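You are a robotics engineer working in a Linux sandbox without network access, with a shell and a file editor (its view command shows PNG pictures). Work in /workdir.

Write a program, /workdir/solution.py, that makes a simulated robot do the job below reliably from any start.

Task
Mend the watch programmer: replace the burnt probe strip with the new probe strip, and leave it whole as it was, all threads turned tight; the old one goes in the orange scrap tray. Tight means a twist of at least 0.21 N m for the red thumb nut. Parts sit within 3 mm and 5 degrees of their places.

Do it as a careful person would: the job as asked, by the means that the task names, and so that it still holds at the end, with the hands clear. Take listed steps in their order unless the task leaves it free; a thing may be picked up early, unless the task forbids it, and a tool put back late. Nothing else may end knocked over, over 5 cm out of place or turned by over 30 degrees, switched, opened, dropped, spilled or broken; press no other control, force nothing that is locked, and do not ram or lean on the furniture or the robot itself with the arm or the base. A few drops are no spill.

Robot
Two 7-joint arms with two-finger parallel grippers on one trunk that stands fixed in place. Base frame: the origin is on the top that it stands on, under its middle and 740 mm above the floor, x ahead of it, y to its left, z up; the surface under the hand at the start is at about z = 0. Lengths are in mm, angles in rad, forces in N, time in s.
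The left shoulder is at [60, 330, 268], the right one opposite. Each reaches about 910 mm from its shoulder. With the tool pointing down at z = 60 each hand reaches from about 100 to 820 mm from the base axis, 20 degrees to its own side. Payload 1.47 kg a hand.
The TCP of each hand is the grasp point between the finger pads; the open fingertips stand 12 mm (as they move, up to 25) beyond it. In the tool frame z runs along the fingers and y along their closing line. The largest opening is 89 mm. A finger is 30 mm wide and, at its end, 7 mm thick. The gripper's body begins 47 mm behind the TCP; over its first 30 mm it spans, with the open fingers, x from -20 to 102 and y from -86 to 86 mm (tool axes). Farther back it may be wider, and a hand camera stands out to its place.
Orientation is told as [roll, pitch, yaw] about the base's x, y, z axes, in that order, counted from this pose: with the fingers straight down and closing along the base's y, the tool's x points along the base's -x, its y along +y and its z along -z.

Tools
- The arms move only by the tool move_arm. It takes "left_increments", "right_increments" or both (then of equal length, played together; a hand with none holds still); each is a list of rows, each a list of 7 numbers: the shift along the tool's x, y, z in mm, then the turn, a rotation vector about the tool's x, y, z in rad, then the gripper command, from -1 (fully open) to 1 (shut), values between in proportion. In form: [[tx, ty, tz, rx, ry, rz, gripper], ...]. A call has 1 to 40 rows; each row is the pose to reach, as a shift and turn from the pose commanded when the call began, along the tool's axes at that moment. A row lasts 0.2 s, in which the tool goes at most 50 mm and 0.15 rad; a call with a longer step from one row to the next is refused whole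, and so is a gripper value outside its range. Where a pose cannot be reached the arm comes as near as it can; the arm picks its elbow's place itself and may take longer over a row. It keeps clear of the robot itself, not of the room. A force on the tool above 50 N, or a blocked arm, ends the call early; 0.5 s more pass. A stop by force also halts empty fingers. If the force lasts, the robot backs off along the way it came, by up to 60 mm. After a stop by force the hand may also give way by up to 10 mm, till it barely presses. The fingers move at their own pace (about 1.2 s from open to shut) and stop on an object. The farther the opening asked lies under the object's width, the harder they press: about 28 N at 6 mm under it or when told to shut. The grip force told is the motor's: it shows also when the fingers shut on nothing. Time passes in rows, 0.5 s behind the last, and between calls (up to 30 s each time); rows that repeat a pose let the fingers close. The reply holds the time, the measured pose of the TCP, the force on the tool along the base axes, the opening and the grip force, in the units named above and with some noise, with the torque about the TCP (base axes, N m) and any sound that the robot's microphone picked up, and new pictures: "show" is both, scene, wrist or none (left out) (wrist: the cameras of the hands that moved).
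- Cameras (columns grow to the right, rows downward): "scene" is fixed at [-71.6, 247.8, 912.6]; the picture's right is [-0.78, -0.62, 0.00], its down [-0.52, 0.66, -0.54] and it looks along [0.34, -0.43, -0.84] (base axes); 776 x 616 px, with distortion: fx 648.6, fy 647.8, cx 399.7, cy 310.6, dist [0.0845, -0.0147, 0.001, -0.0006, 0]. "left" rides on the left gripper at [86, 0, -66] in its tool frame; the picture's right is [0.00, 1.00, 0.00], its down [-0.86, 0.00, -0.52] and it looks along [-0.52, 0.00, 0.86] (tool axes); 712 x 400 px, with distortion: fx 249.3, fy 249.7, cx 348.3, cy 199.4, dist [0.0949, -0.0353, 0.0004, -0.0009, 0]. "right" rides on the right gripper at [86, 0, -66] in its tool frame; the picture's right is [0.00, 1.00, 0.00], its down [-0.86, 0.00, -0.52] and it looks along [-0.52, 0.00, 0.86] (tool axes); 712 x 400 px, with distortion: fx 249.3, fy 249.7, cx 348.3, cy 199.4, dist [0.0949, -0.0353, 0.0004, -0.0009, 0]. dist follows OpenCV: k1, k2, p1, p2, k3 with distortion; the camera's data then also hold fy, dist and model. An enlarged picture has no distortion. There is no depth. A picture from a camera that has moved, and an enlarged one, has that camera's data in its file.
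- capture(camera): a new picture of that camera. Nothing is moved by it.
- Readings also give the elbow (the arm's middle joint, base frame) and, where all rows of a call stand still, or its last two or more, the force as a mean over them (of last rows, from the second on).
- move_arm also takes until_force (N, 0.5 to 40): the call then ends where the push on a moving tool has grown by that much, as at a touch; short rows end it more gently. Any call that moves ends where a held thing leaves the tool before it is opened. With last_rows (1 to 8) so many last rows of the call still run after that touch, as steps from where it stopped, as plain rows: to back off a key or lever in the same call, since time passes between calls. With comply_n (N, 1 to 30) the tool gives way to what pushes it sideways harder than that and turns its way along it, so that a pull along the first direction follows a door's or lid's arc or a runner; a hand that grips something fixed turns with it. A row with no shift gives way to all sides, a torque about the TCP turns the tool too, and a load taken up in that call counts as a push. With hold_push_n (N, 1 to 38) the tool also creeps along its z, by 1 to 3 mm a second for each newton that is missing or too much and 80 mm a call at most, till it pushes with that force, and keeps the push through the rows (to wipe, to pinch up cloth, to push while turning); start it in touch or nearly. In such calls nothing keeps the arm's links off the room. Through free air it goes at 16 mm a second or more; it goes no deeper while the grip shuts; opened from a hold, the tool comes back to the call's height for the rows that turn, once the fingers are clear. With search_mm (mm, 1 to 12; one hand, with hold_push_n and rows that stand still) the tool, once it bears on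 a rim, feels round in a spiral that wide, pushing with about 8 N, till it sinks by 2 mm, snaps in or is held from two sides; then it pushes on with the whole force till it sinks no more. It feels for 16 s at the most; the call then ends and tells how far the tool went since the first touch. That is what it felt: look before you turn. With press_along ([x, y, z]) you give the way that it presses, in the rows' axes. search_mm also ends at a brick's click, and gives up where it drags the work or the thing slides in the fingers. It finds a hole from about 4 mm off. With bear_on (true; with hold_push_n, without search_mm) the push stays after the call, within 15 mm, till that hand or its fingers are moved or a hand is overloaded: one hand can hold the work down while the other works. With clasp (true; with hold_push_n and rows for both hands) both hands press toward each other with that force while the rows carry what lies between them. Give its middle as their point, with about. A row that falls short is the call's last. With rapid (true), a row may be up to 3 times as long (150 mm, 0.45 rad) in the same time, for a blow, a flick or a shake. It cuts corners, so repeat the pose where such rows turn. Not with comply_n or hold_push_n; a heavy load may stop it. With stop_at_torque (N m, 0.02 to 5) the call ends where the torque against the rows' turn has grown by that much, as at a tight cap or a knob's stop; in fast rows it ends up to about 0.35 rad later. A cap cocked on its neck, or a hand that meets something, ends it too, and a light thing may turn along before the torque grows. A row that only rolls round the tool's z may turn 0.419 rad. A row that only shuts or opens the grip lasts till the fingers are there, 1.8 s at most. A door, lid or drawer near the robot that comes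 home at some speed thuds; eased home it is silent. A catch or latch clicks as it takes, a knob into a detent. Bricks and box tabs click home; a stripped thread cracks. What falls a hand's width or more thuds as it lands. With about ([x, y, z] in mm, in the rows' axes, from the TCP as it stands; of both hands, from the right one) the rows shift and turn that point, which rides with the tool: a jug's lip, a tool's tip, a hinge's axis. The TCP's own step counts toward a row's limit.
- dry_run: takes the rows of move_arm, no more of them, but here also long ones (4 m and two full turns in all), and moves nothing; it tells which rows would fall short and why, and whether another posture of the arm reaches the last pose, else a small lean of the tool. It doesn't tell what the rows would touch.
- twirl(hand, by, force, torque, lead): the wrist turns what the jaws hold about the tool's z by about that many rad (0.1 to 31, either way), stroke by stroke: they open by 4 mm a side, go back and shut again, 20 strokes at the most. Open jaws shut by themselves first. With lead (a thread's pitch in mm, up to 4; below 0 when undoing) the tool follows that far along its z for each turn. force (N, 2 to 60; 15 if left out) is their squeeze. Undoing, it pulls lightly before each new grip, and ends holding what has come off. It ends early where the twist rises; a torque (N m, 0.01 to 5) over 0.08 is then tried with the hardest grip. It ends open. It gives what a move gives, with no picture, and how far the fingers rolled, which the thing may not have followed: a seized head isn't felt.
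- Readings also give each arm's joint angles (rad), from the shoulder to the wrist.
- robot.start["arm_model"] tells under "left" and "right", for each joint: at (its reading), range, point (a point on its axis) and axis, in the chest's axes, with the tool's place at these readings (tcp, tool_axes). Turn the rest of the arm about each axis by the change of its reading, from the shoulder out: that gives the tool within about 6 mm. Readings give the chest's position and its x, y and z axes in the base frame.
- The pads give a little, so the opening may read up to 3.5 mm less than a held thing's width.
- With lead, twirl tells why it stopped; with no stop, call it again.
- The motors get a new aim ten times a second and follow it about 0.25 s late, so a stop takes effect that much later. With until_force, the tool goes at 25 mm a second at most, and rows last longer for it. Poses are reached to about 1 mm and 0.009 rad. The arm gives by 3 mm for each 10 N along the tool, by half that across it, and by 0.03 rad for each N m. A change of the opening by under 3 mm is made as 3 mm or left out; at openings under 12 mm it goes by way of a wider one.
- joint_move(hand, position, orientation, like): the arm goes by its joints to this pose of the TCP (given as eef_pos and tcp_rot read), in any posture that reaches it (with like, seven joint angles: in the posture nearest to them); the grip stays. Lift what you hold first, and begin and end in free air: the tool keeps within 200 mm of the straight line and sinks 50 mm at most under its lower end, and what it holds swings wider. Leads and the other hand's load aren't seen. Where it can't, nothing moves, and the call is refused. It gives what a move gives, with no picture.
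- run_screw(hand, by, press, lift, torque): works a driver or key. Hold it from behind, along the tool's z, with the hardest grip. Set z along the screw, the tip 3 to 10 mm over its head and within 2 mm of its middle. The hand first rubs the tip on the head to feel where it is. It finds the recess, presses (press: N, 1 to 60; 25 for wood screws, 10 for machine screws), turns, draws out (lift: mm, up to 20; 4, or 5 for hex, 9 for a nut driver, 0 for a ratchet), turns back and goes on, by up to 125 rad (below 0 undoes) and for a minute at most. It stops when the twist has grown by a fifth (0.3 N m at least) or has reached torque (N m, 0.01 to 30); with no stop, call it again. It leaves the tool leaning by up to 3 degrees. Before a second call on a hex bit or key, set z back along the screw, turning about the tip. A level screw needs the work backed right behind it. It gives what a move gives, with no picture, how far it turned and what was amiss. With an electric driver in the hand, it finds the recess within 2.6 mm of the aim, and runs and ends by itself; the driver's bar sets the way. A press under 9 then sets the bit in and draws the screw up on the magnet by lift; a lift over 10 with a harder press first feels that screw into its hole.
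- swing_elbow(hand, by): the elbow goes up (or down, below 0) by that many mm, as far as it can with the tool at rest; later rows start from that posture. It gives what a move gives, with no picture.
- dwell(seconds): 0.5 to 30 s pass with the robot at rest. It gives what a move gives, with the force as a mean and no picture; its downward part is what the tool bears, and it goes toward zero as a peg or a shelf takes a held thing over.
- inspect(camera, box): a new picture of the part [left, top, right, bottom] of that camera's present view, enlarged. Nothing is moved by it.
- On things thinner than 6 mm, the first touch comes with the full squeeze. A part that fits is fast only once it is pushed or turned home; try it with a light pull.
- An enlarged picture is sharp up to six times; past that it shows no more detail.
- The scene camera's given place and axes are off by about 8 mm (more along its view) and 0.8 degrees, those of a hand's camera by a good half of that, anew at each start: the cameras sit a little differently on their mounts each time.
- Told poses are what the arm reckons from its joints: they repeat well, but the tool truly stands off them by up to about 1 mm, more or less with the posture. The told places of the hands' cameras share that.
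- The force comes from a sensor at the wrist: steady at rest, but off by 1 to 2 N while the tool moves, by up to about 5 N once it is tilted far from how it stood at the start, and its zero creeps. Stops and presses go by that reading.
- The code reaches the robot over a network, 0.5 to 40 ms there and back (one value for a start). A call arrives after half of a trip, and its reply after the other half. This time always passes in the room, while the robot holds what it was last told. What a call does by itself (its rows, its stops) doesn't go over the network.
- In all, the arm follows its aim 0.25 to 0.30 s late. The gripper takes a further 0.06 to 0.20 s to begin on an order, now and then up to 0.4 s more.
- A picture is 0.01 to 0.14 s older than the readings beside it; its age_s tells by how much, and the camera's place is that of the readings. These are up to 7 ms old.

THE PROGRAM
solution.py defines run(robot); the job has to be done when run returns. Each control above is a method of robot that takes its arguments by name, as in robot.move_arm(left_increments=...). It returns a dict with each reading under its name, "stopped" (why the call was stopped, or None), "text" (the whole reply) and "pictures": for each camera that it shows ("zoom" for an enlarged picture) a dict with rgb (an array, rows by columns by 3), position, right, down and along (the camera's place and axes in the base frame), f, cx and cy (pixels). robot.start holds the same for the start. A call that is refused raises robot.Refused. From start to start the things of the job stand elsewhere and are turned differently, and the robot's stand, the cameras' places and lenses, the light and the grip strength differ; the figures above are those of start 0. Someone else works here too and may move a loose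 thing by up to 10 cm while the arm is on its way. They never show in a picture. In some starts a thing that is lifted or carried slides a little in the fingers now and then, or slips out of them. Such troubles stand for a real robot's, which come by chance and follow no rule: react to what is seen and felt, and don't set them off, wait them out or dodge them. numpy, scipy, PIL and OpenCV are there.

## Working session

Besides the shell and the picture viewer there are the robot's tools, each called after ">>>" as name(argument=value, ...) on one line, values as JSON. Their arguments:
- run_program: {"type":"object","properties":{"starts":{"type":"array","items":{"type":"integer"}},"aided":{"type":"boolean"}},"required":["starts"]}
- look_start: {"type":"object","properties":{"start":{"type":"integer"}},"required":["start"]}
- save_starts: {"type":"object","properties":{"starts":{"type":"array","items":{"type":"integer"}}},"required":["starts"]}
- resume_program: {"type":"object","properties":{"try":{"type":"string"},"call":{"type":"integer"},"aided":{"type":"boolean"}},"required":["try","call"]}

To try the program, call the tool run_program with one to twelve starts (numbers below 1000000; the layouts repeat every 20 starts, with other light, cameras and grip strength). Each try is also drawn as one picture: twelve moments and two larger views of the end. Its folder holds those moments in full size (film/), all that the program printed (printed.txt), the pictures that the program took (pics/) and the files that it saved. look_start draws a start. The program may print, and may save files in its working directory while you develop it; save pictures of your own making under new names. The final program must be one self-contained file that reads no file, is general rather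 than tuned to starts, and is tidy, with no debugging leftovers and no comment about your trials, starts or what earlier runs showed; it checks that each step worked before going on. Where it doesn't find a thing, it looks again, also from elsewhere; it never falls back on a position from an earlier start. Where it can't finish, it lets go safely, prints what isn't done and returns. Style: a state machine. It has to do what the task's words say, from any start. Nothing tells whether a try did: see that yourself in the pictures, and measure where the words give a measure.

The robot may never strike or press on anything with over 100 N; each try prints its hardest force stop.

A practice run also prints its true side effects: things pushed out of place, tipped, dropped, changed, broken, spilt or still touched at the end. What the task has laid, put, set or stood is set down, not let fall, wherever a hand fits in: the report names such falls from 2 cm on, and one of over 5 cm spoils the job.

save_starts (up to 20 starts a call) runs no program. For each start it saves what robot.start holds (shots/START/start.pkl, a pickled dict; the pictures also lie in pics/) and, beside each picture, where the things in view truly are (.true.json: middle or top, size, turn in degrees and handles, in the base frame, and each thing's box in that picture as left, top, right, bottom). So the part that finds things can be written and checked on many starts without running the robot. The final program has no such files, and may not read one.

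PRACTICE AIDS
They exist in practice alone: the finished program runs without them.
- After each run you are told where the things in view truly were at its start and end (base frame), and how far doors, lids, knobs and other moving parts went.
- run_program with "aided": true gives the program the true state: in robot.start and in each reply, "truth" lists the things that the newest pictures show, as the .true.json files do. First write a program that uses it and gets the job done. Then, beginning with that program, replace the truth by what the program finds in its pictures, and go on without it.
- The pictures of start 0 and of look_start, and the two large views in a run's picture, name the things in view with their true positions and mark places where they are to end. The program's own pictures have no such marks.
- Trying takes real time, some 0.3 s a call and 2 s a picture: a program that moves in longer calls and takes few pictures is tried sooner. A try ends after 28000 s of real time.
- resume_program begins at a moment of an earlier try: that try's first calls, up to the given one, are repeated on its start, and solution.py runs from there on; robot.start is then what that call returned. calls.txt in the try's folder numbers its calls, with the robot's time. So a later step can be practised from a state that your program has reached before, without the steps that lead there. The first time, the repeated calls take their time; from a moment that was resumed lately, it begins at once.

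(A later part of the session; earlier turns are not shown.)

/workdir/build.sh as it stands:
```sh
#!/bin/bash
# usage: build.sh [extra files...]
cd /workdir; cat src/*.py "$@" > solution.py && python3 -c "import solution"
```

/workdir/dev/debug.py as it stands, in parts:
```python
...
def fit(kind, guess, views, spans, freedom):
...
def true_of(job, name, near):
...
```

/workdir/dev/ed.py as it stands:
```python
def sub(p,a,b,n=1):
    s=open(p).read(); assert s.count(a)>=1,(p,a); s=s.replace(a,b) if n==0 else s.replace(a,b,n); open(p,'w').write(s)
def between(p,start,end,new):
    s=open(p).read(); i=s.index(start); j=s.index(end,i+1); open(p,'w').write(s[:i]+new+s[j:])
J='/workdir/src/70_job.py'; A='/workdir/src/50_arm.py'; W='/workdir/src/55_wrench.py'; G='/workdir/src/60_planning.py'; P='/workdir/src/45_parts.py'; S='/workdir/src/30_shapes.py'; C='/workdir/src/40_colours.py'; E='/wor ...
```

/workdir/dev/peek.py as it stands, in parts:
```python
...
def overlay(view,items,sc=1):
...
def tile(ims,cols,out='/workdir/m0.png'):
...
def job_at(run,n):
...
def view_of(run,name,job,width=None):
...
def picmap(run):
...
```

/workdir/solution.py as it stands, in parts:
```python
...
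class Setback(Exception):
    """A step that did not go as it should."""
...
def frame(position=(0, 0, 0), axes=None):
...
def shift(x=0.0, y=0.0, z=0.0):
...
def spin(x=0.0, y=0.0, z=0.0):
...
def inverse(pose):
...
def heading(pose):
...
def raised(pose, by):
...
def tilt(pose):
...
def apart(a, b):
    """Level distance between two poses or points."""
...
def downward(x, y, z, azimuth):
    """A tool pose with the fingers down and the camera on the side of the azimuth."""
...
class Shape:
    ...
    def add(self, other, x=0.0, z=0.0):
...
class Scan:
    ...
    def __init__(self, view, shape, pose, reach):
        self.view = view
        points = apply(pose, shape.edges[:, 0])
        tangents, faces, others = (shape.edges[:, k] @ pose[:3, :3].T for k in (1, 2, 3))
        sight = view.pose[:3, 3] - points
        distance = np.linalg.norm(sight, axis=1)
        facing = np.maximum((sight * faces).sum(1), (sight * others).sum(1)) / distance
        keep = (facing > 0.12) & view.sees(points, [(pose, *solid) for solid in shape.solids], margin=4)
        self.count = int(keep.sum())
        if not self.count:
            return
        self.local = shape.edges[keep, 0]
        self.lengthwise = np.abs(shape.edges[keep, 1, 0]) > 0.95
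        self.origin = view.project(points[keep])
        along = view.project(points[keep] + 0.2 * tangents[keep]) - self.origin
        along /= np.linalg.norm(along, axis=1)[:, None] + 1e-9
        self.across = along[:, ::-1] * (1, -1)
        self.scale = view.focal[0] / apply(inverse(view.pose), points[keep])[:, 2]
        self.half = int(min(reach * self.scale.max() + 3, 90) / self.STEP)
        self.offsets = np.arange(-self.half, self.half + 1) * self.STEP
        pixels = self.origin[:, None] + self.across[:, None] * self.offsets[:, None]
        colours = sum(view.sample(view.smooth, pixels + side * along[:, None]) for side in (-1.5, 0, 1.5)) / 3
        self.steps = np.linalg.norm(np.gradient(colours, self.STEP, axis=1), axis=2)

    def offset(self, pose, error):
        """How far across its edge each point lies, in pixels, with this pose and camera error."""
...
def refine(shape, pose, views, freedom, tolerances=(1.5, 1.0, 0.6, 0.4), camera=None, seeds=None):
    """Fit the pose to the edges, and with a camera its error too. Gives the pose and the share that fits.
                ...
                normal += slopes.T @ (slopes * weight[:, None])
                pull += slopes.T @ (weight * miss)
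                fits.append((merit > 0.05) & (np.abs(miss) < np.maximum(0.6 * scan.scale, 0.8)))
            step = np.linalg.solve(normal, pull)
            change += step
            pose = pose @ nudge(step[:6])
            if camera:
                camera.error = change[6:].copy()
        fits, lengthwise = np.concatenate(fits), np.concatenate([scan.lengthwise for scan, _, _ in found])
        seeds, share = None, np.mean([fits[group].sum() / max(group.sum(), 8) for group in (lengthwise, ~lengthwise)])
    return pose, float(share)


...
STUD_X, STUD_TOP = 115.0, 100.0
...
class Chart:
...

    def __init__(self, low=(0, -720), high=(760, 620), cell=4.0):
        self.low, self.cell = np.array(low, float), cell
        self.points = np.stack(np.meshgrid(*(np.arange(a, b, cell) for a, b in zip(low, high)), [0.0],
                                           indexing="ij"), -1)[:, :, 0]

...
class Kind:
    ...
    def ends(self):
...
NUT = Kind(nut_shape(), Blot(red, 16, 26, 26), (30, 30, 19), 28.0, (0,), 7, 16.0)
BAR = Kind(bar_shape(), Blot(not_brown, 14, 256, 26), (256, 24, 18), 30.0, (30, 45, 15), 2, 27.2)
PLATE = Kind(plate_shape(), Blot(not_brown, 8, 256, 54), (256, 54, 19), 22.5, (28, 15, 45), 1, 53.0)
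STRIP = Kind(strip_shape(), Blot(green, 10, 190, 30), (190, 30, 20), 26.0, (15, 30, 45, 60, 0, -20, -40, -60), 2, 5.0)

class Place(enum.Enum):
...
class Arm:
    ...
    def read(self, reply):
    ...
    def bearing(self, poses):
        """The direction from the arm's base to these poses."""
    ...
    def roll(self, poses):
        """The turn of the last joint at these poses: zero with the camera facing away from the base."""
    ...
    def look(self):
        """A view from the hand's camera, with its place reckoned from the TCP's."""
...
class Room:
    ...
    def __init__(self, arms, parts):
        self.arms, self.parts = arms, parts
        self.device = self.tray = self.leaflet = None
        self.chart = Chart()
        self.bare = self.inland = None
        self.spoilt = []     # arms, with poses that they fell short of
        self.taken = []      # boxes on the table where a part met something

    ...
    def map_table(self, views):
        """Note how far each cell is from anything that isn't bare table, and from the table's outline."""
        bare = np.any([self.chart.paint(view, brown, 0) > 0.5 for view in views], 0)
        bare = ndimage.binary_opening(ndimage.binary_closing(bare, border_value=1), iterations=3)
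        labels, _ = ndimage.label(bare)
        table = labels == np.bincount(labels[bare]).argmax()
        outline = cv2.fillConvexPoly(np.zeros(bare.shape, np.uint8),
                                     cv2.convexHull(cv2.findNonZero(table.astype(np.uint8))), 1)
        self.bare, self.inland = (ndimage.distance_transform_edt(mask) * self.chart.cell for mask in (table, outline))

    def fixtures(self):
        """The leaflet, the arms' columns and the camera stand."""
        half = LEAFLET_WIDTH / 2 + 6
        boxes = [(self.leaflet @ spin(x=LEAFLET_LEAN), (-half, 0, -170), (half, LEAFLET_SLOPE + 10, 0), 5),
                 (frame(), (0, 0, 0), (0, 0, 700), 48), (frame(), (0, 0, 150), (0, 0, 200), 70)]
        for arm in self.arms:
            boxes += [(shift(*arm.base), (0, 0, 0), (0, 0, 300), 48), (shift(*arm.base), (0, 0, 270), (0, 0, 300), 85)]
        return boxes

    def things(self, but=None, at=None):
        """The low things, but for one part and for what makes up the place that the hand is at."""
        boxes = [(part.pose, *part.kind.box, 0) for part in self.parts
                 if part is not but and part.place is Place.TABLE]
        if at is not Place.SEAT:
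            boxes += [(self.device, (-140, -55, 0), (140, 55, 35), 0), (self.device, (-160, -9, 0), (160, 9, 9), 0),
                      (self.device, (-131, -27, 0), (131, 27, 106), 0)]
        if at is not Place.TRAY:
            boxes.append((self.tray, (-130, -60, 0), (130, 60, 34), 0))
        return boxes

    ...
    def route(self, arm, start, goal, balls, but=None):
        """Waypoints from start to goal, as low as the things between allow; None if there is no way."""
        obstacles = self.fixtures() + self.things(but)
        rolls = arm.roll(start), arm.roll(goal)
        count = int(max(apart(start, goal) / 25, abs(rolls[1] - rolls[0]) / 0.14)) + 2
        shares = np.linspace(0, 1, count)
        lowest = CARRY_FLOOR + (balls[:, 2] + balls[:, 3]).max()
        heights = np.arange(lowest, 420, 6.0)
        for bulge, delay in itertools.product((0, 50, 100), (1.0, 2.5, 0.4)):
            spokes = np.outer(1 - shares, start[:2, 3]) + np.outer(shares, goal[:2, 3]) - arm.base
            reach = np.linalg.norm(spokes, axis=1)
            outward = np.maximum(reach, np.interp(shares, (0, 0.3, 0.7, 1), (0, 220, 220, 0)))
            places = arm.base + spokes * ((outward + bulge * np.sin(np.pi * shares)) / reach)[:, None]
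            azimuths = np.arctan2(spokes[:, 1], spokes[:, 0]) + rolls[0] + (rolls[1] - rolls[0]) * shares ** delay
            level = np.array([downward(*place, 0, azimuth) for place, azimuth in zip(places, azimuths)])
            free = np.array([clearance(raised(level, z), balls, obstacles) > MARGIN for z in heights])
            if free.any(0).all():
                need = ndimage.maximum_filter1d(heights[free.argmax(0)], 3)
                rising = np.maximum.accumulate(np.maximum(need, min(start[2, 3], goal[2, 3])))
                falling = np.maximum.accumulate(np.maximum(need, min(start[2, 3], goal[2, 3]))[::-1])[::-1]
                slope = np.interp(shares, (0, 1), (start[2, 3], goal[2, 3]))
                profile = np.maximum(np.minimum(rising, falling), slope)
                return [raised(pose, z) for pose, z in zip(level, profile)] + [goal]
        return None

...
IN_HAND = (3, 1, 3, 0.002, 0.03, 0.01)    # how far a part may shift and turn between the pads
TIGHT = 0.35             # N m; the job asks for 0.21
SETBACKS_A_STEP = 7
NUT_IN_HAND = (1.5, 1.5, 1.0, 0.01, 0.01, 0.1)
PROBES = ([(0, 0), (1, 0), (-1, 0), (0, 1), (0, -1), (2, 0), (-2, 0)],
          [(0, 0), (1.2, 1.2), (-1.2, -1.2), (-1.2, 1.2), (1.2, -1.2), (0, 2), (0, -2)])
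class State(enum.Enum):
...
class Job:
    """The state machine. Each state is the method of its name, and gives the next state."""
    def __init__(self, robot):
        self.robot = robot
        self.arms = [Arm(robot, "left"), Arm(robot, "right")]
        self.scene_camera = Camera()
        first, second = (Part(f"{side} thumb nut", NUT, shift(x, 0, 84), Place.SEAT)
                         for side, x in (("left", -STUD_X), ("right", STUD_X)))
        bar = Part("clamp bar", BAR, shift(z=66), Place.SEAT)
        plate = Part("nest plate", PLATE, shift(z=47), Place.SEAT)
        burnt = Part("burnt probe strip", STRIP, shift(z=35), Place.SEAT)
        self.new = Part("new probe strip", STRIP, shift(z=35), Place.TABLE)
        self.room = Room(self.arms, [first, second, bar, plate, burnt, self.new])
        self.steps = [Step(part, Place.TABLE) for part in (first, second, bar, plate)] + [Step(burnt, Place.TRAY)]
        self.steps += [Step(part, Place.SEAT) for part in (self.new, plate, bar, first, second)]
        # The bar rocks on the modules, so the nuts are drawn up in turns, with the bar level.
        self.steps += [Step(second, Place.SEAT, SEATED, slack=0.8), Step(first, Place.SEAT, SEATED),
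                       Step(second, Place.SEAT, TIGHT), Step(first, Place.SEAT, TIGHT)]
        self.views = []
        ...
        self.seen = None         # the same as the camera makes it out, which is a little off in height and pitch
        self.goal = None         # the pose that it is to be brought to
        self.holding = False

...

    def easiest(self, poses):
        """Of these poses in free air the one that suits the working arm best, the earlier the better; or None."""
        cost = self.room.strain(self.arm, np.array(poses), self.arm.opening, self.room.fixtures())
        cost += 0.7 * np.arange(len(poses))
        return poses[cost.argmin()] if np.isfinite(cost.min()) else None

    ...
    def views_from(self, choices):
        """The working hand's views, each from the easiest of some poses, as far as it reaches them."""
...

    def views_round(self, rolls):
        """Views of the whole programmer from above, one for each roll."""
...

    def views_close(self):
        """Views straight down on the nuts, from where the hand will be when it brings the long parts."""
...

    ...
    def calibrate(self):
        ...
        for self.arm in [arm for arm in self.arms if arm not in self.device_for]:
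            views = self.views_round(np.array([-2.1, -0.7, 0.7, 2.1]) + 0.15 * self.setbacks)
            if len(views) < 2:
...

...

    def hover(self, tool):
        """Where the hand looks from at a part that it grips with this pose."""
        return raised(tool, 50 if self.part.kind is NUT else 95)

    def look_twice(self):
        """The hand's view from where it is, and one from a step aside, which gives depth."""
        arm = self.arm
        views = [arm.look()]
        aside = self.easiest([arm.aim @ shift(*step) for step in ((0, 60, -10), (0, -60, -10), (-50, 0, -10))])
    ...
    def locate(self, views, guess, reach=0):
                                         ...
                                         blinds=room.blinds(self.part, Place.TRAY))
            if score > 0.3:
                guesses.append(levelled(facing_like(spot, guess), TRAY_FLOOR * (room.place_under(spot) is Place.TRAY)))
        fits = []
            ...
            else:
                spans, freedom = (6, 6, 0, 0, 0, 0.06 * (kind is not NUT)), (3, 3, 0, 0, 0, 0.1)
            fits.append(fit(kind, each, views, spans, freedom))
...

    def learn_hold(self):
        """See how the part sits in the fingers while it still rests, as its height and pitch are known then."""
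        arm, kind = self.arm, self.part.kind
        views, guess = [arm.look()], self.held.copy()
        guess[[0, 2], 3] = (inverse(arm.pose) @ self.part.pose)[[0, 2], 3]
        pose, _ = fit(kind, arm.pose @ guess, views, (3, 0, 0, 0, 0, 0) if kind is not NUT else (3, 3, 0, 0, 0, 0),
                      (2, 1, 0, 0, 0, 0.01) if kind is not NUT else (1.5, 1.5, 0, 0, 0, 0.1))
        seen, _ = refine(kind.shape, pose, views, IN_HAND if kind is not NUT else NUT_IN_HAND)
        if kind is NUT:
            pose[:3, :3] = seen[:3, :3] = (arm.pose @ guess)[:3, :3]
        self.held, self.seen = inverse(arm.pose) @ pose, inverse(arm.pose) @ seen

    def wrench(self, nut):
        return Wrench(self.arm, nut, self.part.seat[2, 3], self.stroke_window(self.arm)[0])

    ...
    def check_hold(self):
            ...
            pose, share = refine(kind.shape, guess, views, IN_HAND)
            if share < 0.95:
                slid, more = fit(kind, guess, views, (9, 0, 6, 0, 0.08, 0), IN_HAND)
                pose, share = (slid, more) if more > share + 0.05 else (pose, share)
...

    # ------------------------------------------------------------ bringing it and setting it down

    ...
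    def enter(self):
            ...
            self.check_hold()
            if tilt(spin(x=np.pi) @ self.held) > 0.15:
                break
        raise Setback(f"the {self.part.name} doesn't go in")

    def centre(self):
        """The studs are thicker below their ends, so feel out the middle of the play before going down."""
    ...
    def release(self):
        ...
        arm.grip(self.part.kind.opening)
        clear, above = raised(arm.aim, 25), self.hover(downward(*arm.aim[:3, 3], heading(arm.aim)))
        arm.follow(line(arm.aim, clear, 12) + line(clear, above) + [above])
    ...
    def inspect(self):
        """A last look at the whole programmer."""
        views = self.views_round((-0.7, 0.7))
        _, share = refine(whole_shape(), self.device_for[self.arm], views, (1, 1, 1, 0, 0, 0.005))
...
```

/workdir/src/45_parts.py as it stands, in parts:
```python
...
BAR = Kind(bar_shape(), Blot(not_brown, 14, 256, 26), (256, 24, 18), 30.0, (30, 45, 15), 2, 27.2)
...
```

View /workdir/m0.png

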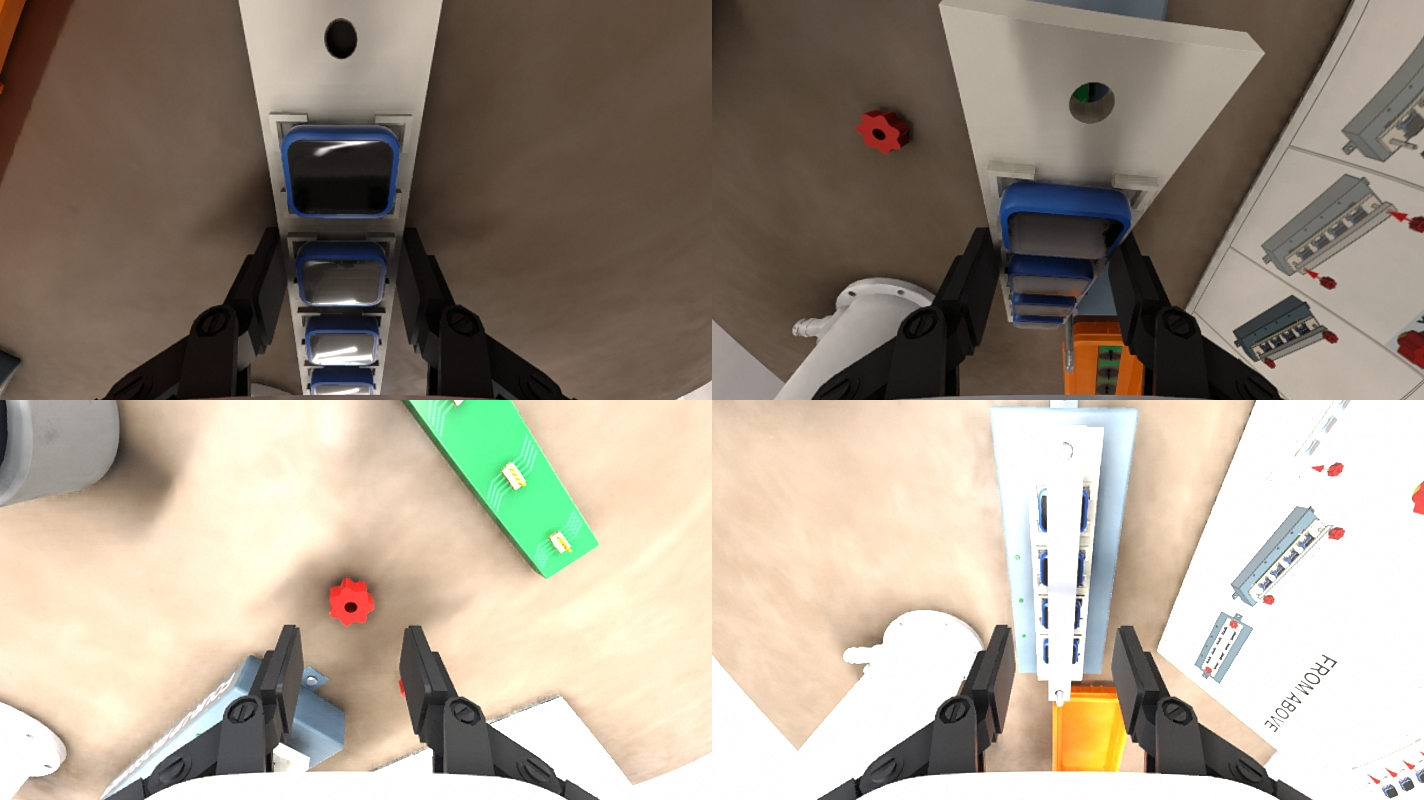

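```bash
cd /workdir && cp -r src /tmp/src_031 && cat > /tmp/e.py <<'EOF'
exec(open('/workdir/dev/ed.py').read())
# saturation
sub(E,'''        self.steps = np.linalg.norm(np.gradient(colours, self.STEP, axis=1), axis=2)
''','''        self.steps = np.linalg.norm(np.gradient(colours, self.STEP, axis=1), axis=2)
        self.dazzled = colours[:, np.abs(self.offsets) <= 2].min((1, 2)) > 245
''')
between(E,"        fits, lengthwise = np.concatenate(fits)","    return pose, float(share)",'''        fits = np.concatenate(fits)
        lengthwise, counts = np.hstack([(scan.lengthwise, 1 - 0.7 * scan.dazzled) for scan, _, _ in found])
        seeds, share = None, np.mean([fits[lengthwise == k].sum() / max(counts[lengthwise == k].sum(), 8) for k in (0, 1)])
''')
# grips at the middle
sub(P,"(256, 24, 18), 30.0, (30, 45, 15), 2, 27.2)","(256, 24, 18), 30.0, (0, 12, -12), 2, 27.2)")
sub(P,"(256, 54, 19), 22.5, (28, 15, 45), 1, 53.0)","(256, 54, 19), 22.5, (0, 8, -8), 1, 53.0)")
sub(P,"(15, 30, 45, 60, 0, -20, -40, -60)","(0, 15, 30, 45, 60, -20, -40, -60)")
# walls and a finer programmer
sub(G,"        self.bare = self.inland = None\n","        self.bare = self.inland = None\n        self.walls = []\n")
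sub(G,'''for mask in (table, outline))
''','''for mask in (table, outline))
        (_, right, _), (back, left, _) = np.percentile(self.chart.points[table], (0.2, 99.8), axis=0)
        print("   walls", back, right, left)
        self.walls = [(frame(), low, np.add(low, 4000), 0) for low in
                      ((back, -2000, -2000), (-2000, left, -2000), (-2000, right - 4000, -2000))]
''')
sub(G,'''"""The leaflet, the arms' columns and the camera stand."""''','''"""The leaflet, the camera stand, the arms' columns and whatever may stand beyond the table's edges."""''')
sub(G,'''(0, 0, 270), (0, 0, 300), 85)]
        return boxes
''','''(0, 0, 270), (0, 0, 300), 85)]
        return boxes + self.walls
''')
between(G,"        boxes = [(part.pose, *part.kind.box, 0) for part in self.parts","        if at is not Place.TRAY:",'''        boxes = [(part.pose, *part.kind.box, 0) for part in self.parts
                 if part is not but and part.pose is not None and (part.place is not at or at in (None, Place.TABLE))]
        if at is not Place.SEAT:
            boxes += [(self.device, (-140, -55, 0), (140, 55, 40), 0), (self.device, (-160, -9, 0), (160, 9, 9), 0)]
            boxes += [(self.device, (x - 9, -9, 0), (x + 9, 9, STUD_TOP), 0) for x in (-STUD_X, STUD_X)]
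''')
sub(G,'''                slope = np.interp(shares, (0, 1), (start[2, 3], goal[2, 3]))
                profile = np.maximum(np.minimum(rising, falling), slope)
''','''                slope = np.interp(shares, (0, 1), (start[2, 3], goal[2, 3]))
                profile = np.maximum(np.minimum(rising, falling), slope * (but is None))
''')
# hold check
between(J,"    def learn_hold(self):","    def wrench(self, nut):",'''    def learn_hold(self):
        """See how the part sits in the fingers while it still rests, as its height and pitch are known then."""
        arm, kind = self.arm, self.part.kind
        views, guess = [arm.look()], self.held.copy()
        guess[[0, 2], 3] = (inverse(arm.pose) @ self.part.pose)[[0, 2], 3]
        pose, _ = fit(kind, arm.pose @ guess, views, (0, 0, 0, 0, 0, 0) if kind is not NUT else (3, 3, 0, 0, 0, 0),
                      (0.05, 1, 0, 0, 0, 0.01) if kind is not NUT else (1.5, 1.5, 0, 0, 0, 0.1))
        seen, self.clarity = refine(kind.shape, pose, views, IN_HAND if kind is not NUT else NUT_IN_HAND)
        print("   seen %.2f" % self.clarity, (inverse(pose) @ seen)[:3, 3])
        if kind is NUT:
            pose[:3, :3] = seen[:3, :3] = (arm.pose @ guess)[:3, :3]
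        self.held, self.seen = inverse(arm.pose) @ pose, inverse(arm.pose) @ seen

''')
between(J,"            if share < 0.95:\n","    # ------------------------------------------------------------ bringing",'''            for swing in (0, 0.16, -0.16, 0.32, -0.32, 0.48, -0.48):
                if share < 0.9 * self.clarity:
                    slid, more = fit(kind, guess @ spin(y=swing), views, (9, 0, 6, 0, 0.08, 0), IN_HAND)
                    pose, share = (slid, more) if more > share + 0.05 else (pose, share)
        print("   share %.2f of %.2f" % (share, self.clarity))
        if share < 0.7 * self.clarity:
            self.clarity = 0
            raise Setback(f"the {self.part.name} isn't seen in the fingers as it was")
        seen = inverse(arm.pose) @ pose
        self.seen, self.held = seen, seen @ inverse(self.seen) @ self.held
        if self.target is Place.SEAT and tilt(spin(x=np.pi) @ self.held) > 0.12:
            raise Setback(f"the {self.part.name} has swung in the fingers")

''')
sub(J,'''            if tilt(spin(x=np.pi) @ self.held) > 0.15:
                break
''','')
sub(J,"        self.goal = None         #","        self.clarity = 0.0       # the share of its edges that the camera made out then\n        self.goal = None         #")
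between(J,"    def views_round(self, rolls):","    def views_close(self):",'''    def views_round(self, centre, rolls):
        """Views of a place from above, one for each roll."""
        azimuths = self.arm.bearing(centre) + np.array(rolls)
        return self.views_from([downward(*centre[:2, 3], z, azimuth) @ shift(x) for x in (60, 30, 0, -30)]
                               for azimuth, z in zip(azimuths, itertools.cycle((230, 190))))

''')
sub(J,"self.views_round(np.array([-2.1, -0.7, 0.7, 2.1]) + 0.15 * self.setbacks)","self.views_round(room.device, np.array(ALL_ROUND) + 0.15 * self.setbacks)")
sub(J,"self.views_round((-0.7, 0.7))","self.views_round(self.room.device, (-0.7, 0.7))")
sub(J,"SETBACKS_A_STEP = 7\n","SETBACKS_A_STEP = 7\nALL_ROUND = (-2.1, -0.7, 0.7, 2.1)\n")
EOF
python3 /tmp/e.py && cat > dev/gather.py <<'EOF'

def _find(self):
    self.views_round(self.part.pose, ALL_ROUND)
    t = true_of(self, self.part.name.replace("left ", "").replace("right ", ""), self.part.pose[:3, 3])
    print("SUMMARY fell", self.part.name, "from", self.part.pose[:3, 3].round(), "to", self.target.name, t and {k: t[k] for k in ("centre", "yaw", "tilt", "foot_top_z")})
    pickle.dump(self.robot.truth, open("truth.pkl", "wb"))
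    return State.END
Job.find = _find
EOF
./build.sh dev/debug.py dev/gather.py && python3 -c "import ast;ast.parse(open('solution.py').read())"
```

```text
(no output)
```

>>> run_program(starts=[7,3], aided=true)

```text
start 7: the program ran to its end; ended at 1420 s after 1026 calls; force stops 0; side effects: none; picture: runs/032_start7/film.png
truly, at the start (base frame, mm): new probe strip middle [285.0, 62.0, 10.0], turned 160.0 degrees; nest plate middle [280.0, -155.0, 53.0], turned -90.0 degrees; clamp bar middle [280.0, -155.0, 75.0], turned -90.0 degrees; blue watch module middle [280.0, -80.0, 60.0], turned -90.0 degrees; blue watch module middle [280.0, -130.0, 60.0], turned -90.0 degrees; blue watch module middle [280.0, -180.0, 60.0], turned -90.0 degrees; blue watch module middle [280.0, -230.0, 60.0], turned -90.0 degrees; red thumb nut middle [280.0, -40.0, 93.0], turned -90.0 degrees; red thumb nut middle [280.0, -270.0, 93.0], turned -90.0 degrees; orange scrap tray top [330.0, -475.0, 4.0], turned -90.0 degrees; orange scrap tray middle [330.0, -475.0, 17.0], turned -90.0 degrees; leaflet middle [528.0, -226.0, 133.0], turned -96.0 degrees
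truly, at the end (base frame, mm): nest plate middle [280.0, -155.0, 53.0], turned -90.0 degrees; clamp bar middle [279.0, -155.0, 75.0], turned 90.0 degrees; blue watch module middle [280.0, -80.0, 60.0], turned -90.0 degrees; blue watch module middle [279.0, -130.0, 60.0], turned -90.0 degrees; blue watch module middle [280.0, -180.0, 60.0], turned -90.0 degrees; blue watch module middle [280.0, -230.0, 60.0], turned -90.0 degrees; red thumb nut middle [280.0, -40.0, 93.0], turned -5.0 degrees; red thumb nut middle [280.0, -270.0, 93.0], turned 97.0 degrees; burnt probe strip middle [334.0, -475.0, 14.0], turned 90.0 degrees; orange scrap tray top [330.0, -475.0, 4.0], turned -90.0 degrees
Setback in ENTER: the clamp bar doesn't go in
Setback in ENTER: the clamp bar doesn't go in
Setback in ENTER: the clamp bar doesn't go in
Setback in ENTER: the clamp bar doesn't go in
Setback in ENTER: the clamp bar doesn't go in
Setback in ENTER: the clamp bar doesn't go in
Setback in ENTER: the clamp bar doesn't go in
SUMMARY calls 1026 clock 1420 left []

start 3: the program ran to its end; ended at 884 s after 502 calls; force stops 0; side effects: none; picture: runs/032_start3/film.png
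truly, at the start (base frame, mm): new probe strip middle [171.0, 140.0, 10.0], turned 3.0 degrees; nest plate middle [230.0, -205.0, 53.0], turned -90.0 degrees; clamp bar middle [230.0, -205.0, 75.0], turned -90.0 degrees; blue watch module middle [230.0, -130.0, 60.0], turned -90.0 degrees; blue watch module middle [230.0, -180.0, 60.0], turned -90.0 degrees; blue watch module middle [230.0, -230.0, 60.0], turned -90.0 degrees; blue watch module middle [230.0, -280.0, 60.0], turned -90.0 degrees; red thumb nut middle [230.0, -90.0, 93.0], turned -90.0 degrees; red thumb nut middle [230.0, -320.0, 93.0], turned -90.0 degrees; orange scrap tray top [280.0, -525.0, 4.0], turned -90.0 degrees; leaflet middle [475.0, -125.0, 133.0], turned -94.0 degrees; orange scrap tray middle [280.0, -525.0, 17.0], turned -90.0 degrees
truly, at the end (base frame, mm): nest plate middle [231.0, -205.0, 53.0], turned -90.0 degrees; clamp bar middle [230.0, -205.0, 75.0], turned -90.0 degrees; blue watch module middle [231.0, -130.0, 60.0], turned -90.0 degrees; blue watch module middle [231.0, -180.0, 60.0], turned -90.0 degrees; blue watch module middle [231.0, -230.0, 60.0], turned -90.0 degrees; blue watch module middle [231.0, -280.0, 60.0], turned -90.0 degrees; red thumb nut middle [230.0, -90.0, 93.0], turned 45.0 degrees; red thumb nut middle [230.0, -320.0, 93.0], turned -147.0 degrees; burnt probe strip middle [279.0, -517.0, 14.0], turned 89.0 degrees; orange scrap tray top [280.0, -525.0, 4.0], turned -90.0 degrees
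SUMMARY calls 502 clock 884 left []
```

```bash
cd /workdir; python3 dev/st.py 032; grep -E "walls|cal |near" runs/032_start*/log.txt | cut -c1-130; awk '/SIGHT clamp bar.*SEAT/{f=1} f' runs/032_start7/log.txt | cut -c1-150 | head -48
```

```text
3 s-1 e(-0.1,-0.8) p50 p51 p41 c(-1.4,-0.1,-1) e(-0.2,-0.6) b15 c(-0.1,0.5,0) NECK-0.7 c(0.5,-0.2,2) e(1.6,-0.2) n6 n13 0.35 0.37
7 s0 e(0.9,0.5) p41 c(-0.6,-0.4,-0) e(-0.3,0.7) b26 b26 b26 b26 b26 b26 b26 b26 b26 b26 b26 b26 b26 b26 b26 b26 b26 b26 b26 b26 b26 b26 b26 b26 b26 b26 b26 b26 b26 b26 b26 b26 b26 b26 b26 b26 b26 b26 b26 b26 b26 b26 b26 b26 b26 b26 b26 b26 b26 b15 c(0.4,0.2,2) e(1.2,-0.2) n14 n13 0.36 0.38
runs/032_start3/log.txt:   walls 628.0 -720.0 540.0
runs/032_start3/log.txt:   cal 0.80 n=4 [ 0.25  0.84 -8.91] [-2. -6. 15.] [ 230.31 -206.12] -1.5760
runs/032_start3/log.txt:   near [ 0.22  0.19 -9.06] [-5. -6.  9.] [ 230.41 -206.24] -1.570418202571743
runs/032_start3/log.txt:   cal 0.72 n=4 [ -1.81   4.36 -11.1 ] [-1. -3. -1.] [ 229.65 -204.98] -1.5798
runs/032_start3/log.txt:   near [ -2.72   2.56 -11.33] [-8.  0. -2.] [ 229.77 -205.1 ] -1.5775201187276768
runs/032_start3/log.txt:   walls 628.0 -720.0 544.0
runs/032_start7/log.txt:   walls 680.0 -720.0 496.0
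runs/032_start7/log.txt:   cal 0.75 n=4 [-1.33 -1.54  5.69] [-1.  7.  4.] [ 280.18 -154.12] -1.5787
runs/032_start7/log.txt:   near [-1.43 -1.53  5.61] [-1.  7. -1.] [ 280.2  -154.25] -1.5740633314063075
runs/032_start7/log.txt:   cal 0.81 n=4 [ 2.35  2.7  -3.21] [-6.  3.  1.] [ 280.28 -154.6 ] -1.5753
runs/032_start7/log.txt:   near [ 2.13  2.11 -2.9 ] [-9.  4.  1.] [ 280.18 -154.75] -1.5756713262687194
runs/032_start7/log.txt:   walls 680.0 -720.0 488.0
[272 466s] SIGHT clamp bar left tool [0. 0.] roll 0.7 -> SEAT [ 280. -154.] 90 roll -0.4
   fit 0.72 [ 0.3 -0.9  0. ] [0 0 2] at [253.8 177.3   0. ]
   fit 0.80 [ 0.5 -0.9  0. ] [0 0 1] at [244.5 177.3   0. ]
[274 471s] GRASP  
   fit 0.72 [-1.3 -0.  -0. ] [0 0 0] at [245.8 177.3  -0. ]
   fit 0.50 [-0.  -0.1 -0. ] [ 0  0 -1] at [244.5 177.1   0. ]
   seen 0.50 [-0.   -0.01 -0.1 ]
[283 478s] LIFT  
   share 0.50 of 0.50
   hold d [-0.  -0.  -0.1] [ 0 -1  0] | true-est [ 9.2  0.4 -0. ] span 18 est tilt 8
[285 480s] CARRY  
   share 0.49 of 0.50
   hold d [-0.   0.1  0. ] [0 2 2] | true-est [ 9.6 -0.3 -0.1] span 22 est tilt 14
[287 484s] ENTER  
   probe (0, 0) [ 0.1  0.5 26. ] [ 0.1  0.2 -1.6] [-0.01  0.01  0.  ]
   share 0.50 of 0.50
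   hold d [-0. -0. -0.] [ 0 -1  0] | true-est [ 9.3 -0.3  0. ] span 19 est tilt 5
   probe (1, 0) [ 0.4 -0.2 25.7] [ 0.   0.2 -1.3] [0.05 0.   0.01]
   share 0.50 of 0.50
   hold d [-0. -0.  0.] [ 0 -5  0] | true-est [ 9.2 -0.3 -0.5] span 19 est tilt 0
   probe (-1, 0) [ 1.   0.  25.9] [ 0.3  0.2 -1.8] [-0.01  0.05  0.01]
   share 0.50 of 0.50
   hold d [-0. -0.  0.] [ 0 -4  0] | true-est [ 9.7 -0.1 -0.5] span 18 est tilt 5
   probe (0, 1) [-0.1  0.1 26.1] [ 0.2  0.4 -1.1] [0.05 0.03 0.01]
   share 0.49 of 0.50
   hold d [-0.  -0.   0.1] [ 0 -2  0] | true-est [ 9.8  0.1 -0.4] span 19 est tilt 3
   probe (0, -1) [-0.2 -0.5 25.7] [ 0.3  0.3 -1.9] [-0.02  0.05  0.01]
   share 0.49 of 0.50
   hold d [ 0.   0.  -0.1] [ 0 -3  0] | true-est [ 9.7 -0.5  0. ] span 18 est tilt 5
   probe (2, 0) [ 0.5  0.3 26. ] [ 0.1  0.4 -0.9] [0.04 0.02 0.01]
   share 0.49 of 0.50
   hold d [-0.  -0.   0.1] [0 0 0] | true-est [ 9.3 -0.1  0.2] span 20 est tilt 6
   probe (-2, 0) [-0.   0.7 26. ] [ 0.1  0.3 -1.4] [-0.04  0.02  0.  ]
   share 0.50 of 0.50
   hold d [-0.   0.   0.1] [ 0 -5  0] | true-est [ 9.4  0.1 -0.5] span 19 est tilt 7
Setback in ENTER: the clamp bar doesn't go in
[335 533s] RECOVER  
[335 533s] LIFT  
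   share 0.50 of 0.50
   hold d [-0.  -0.   0.1] [0 0 0] | true-est [ 9.6 -0.  -0. ] span 19 est tilt 6
[337 534s] CARRY  
   share 0.50 of 0.50
   hold d [ 0.  -0.1 -0.5] [ 0  0 -3] | true-est [ 9.   0.6 -0.3] span 20 est tilt 6
[339 538s] LOWER  
   down [-0.2 -0.7  0.1] [ 0.3  0.2 -1.8] [-0.04  0.07  0.01]
[343 545s] RELEASE  
[345 548s] VERIFY  
   fit 0.75 [0.  0.6 0. ] [0 0 3] at [287.8 143.4   0. ]
```

```bash
cd /workdir && cat > /tmp/a.py <<'EOF'
exec(open('/workdir/dev/peek.py').read())
run='032_start7'; m=picmap(run); ks=[c for c in m if 272<=c<=285]; print(ks)
job=job_at(run,274); arm=job.arm; ims=[]
for c in ks[:3]:
    v=view_of(run,m[c],job,46 if c!=ks[2] else 22)
    ims.append(overlay(v,[(BAR.shape,job.part.pose)],2)[:,412:1012])
tile(ims,3)
EOF
python3 /tmp/a.py
```

```text
[272, 274, 280, 283, 285]
```

View /workdir/m0.png

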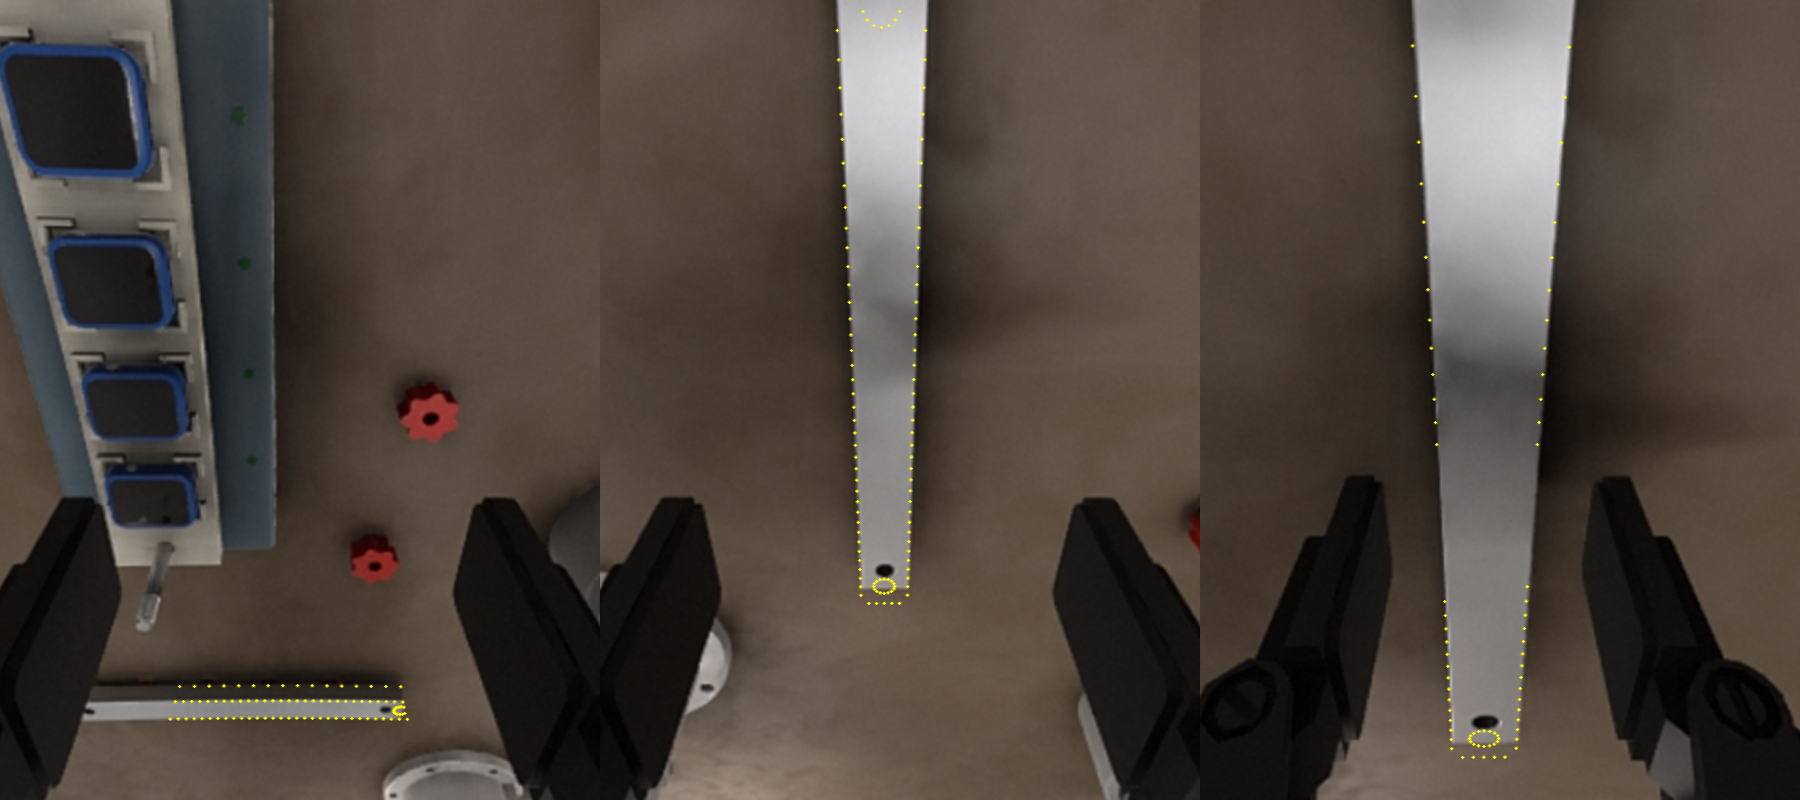

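```bash
cd /workdir && cat > /tmp/e.py <<'EOF'
exec(open('/workdir/dev/ed.py').read())
between(J,"    def hover(self, tool):","    def look_twice(self):",'''    def hover(self, tool):
        """Where the hand looks from at a part that it grips with this pose: if it can, so that it sees both ends."""
        kind = self.part.kind
        above = raised(downward(*tool[:3, 3], heading(tool)), 50 if kind is NUT else 95)
        best = self.easiest([above @ shift(max(kind.size[0] / 2 - 96 + self.held[0, 3], 0)), above], reluctance=5)
        return above if best is None else best

''')
sub(J,"    def easiest(self, poses):","    def easiest(self, poses, reluctance=0.7):")
sub(J,"cost += 0.7 * np.arange(len(poses))","cost += reluctance * np.arange(len(poses))")
sub(J,"self.hover(downward(*arm.aim[:3, 3], heading(arm.aim)))","self.hover(arm.aim)")
sub(J,"            if score > 0.3:\n                guesses.append(","            if score > 0.3 and (apart(spot, guess) > 10 or abs(spot[:3, 0] @ guess[:3, 1]) > 0.06):\n                guesses.append(")
sub(J,"spans, freedom = (6, 6, 0, 0, 0, 0.06 * (kind is not NUT)), (3, 3, 0, 0, 0, 0.1)","spans, freedom = (12, 7.5, 0, 0, 0, 0.06 * (kind is not NUT)), (3, 3, 0, 0, 0, 0.1)")
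between(G,"        (_, right, _), (back, left, _)","    def fixtures(self):",'''        (_, right, _), (back, _, _) = np.percentile(self.chart.points[table], (0.2, 99.8), axis=0)
        print("   walls", back, right)
        self.walls = [(frame(), low, np.add(low, 4000), 0)
                      for low in ((back, -2000, -2000), (-2000, right - 4000, -2000))]

''')
sub(G,"and whatever may stand beyond the table's edges.","and the walls behind and to the right of the table.")
sub(C,"low=(0, -720), high=(760, 620)","low=(0, -840), high=(800, 620)")
EOF
python3 /tmp/e.py && ./build.sh dev/debug.py dev/gather.py && python3 -c "import ast;ast.parse(open('solution.py').read())"
```

```text
(no output)
```

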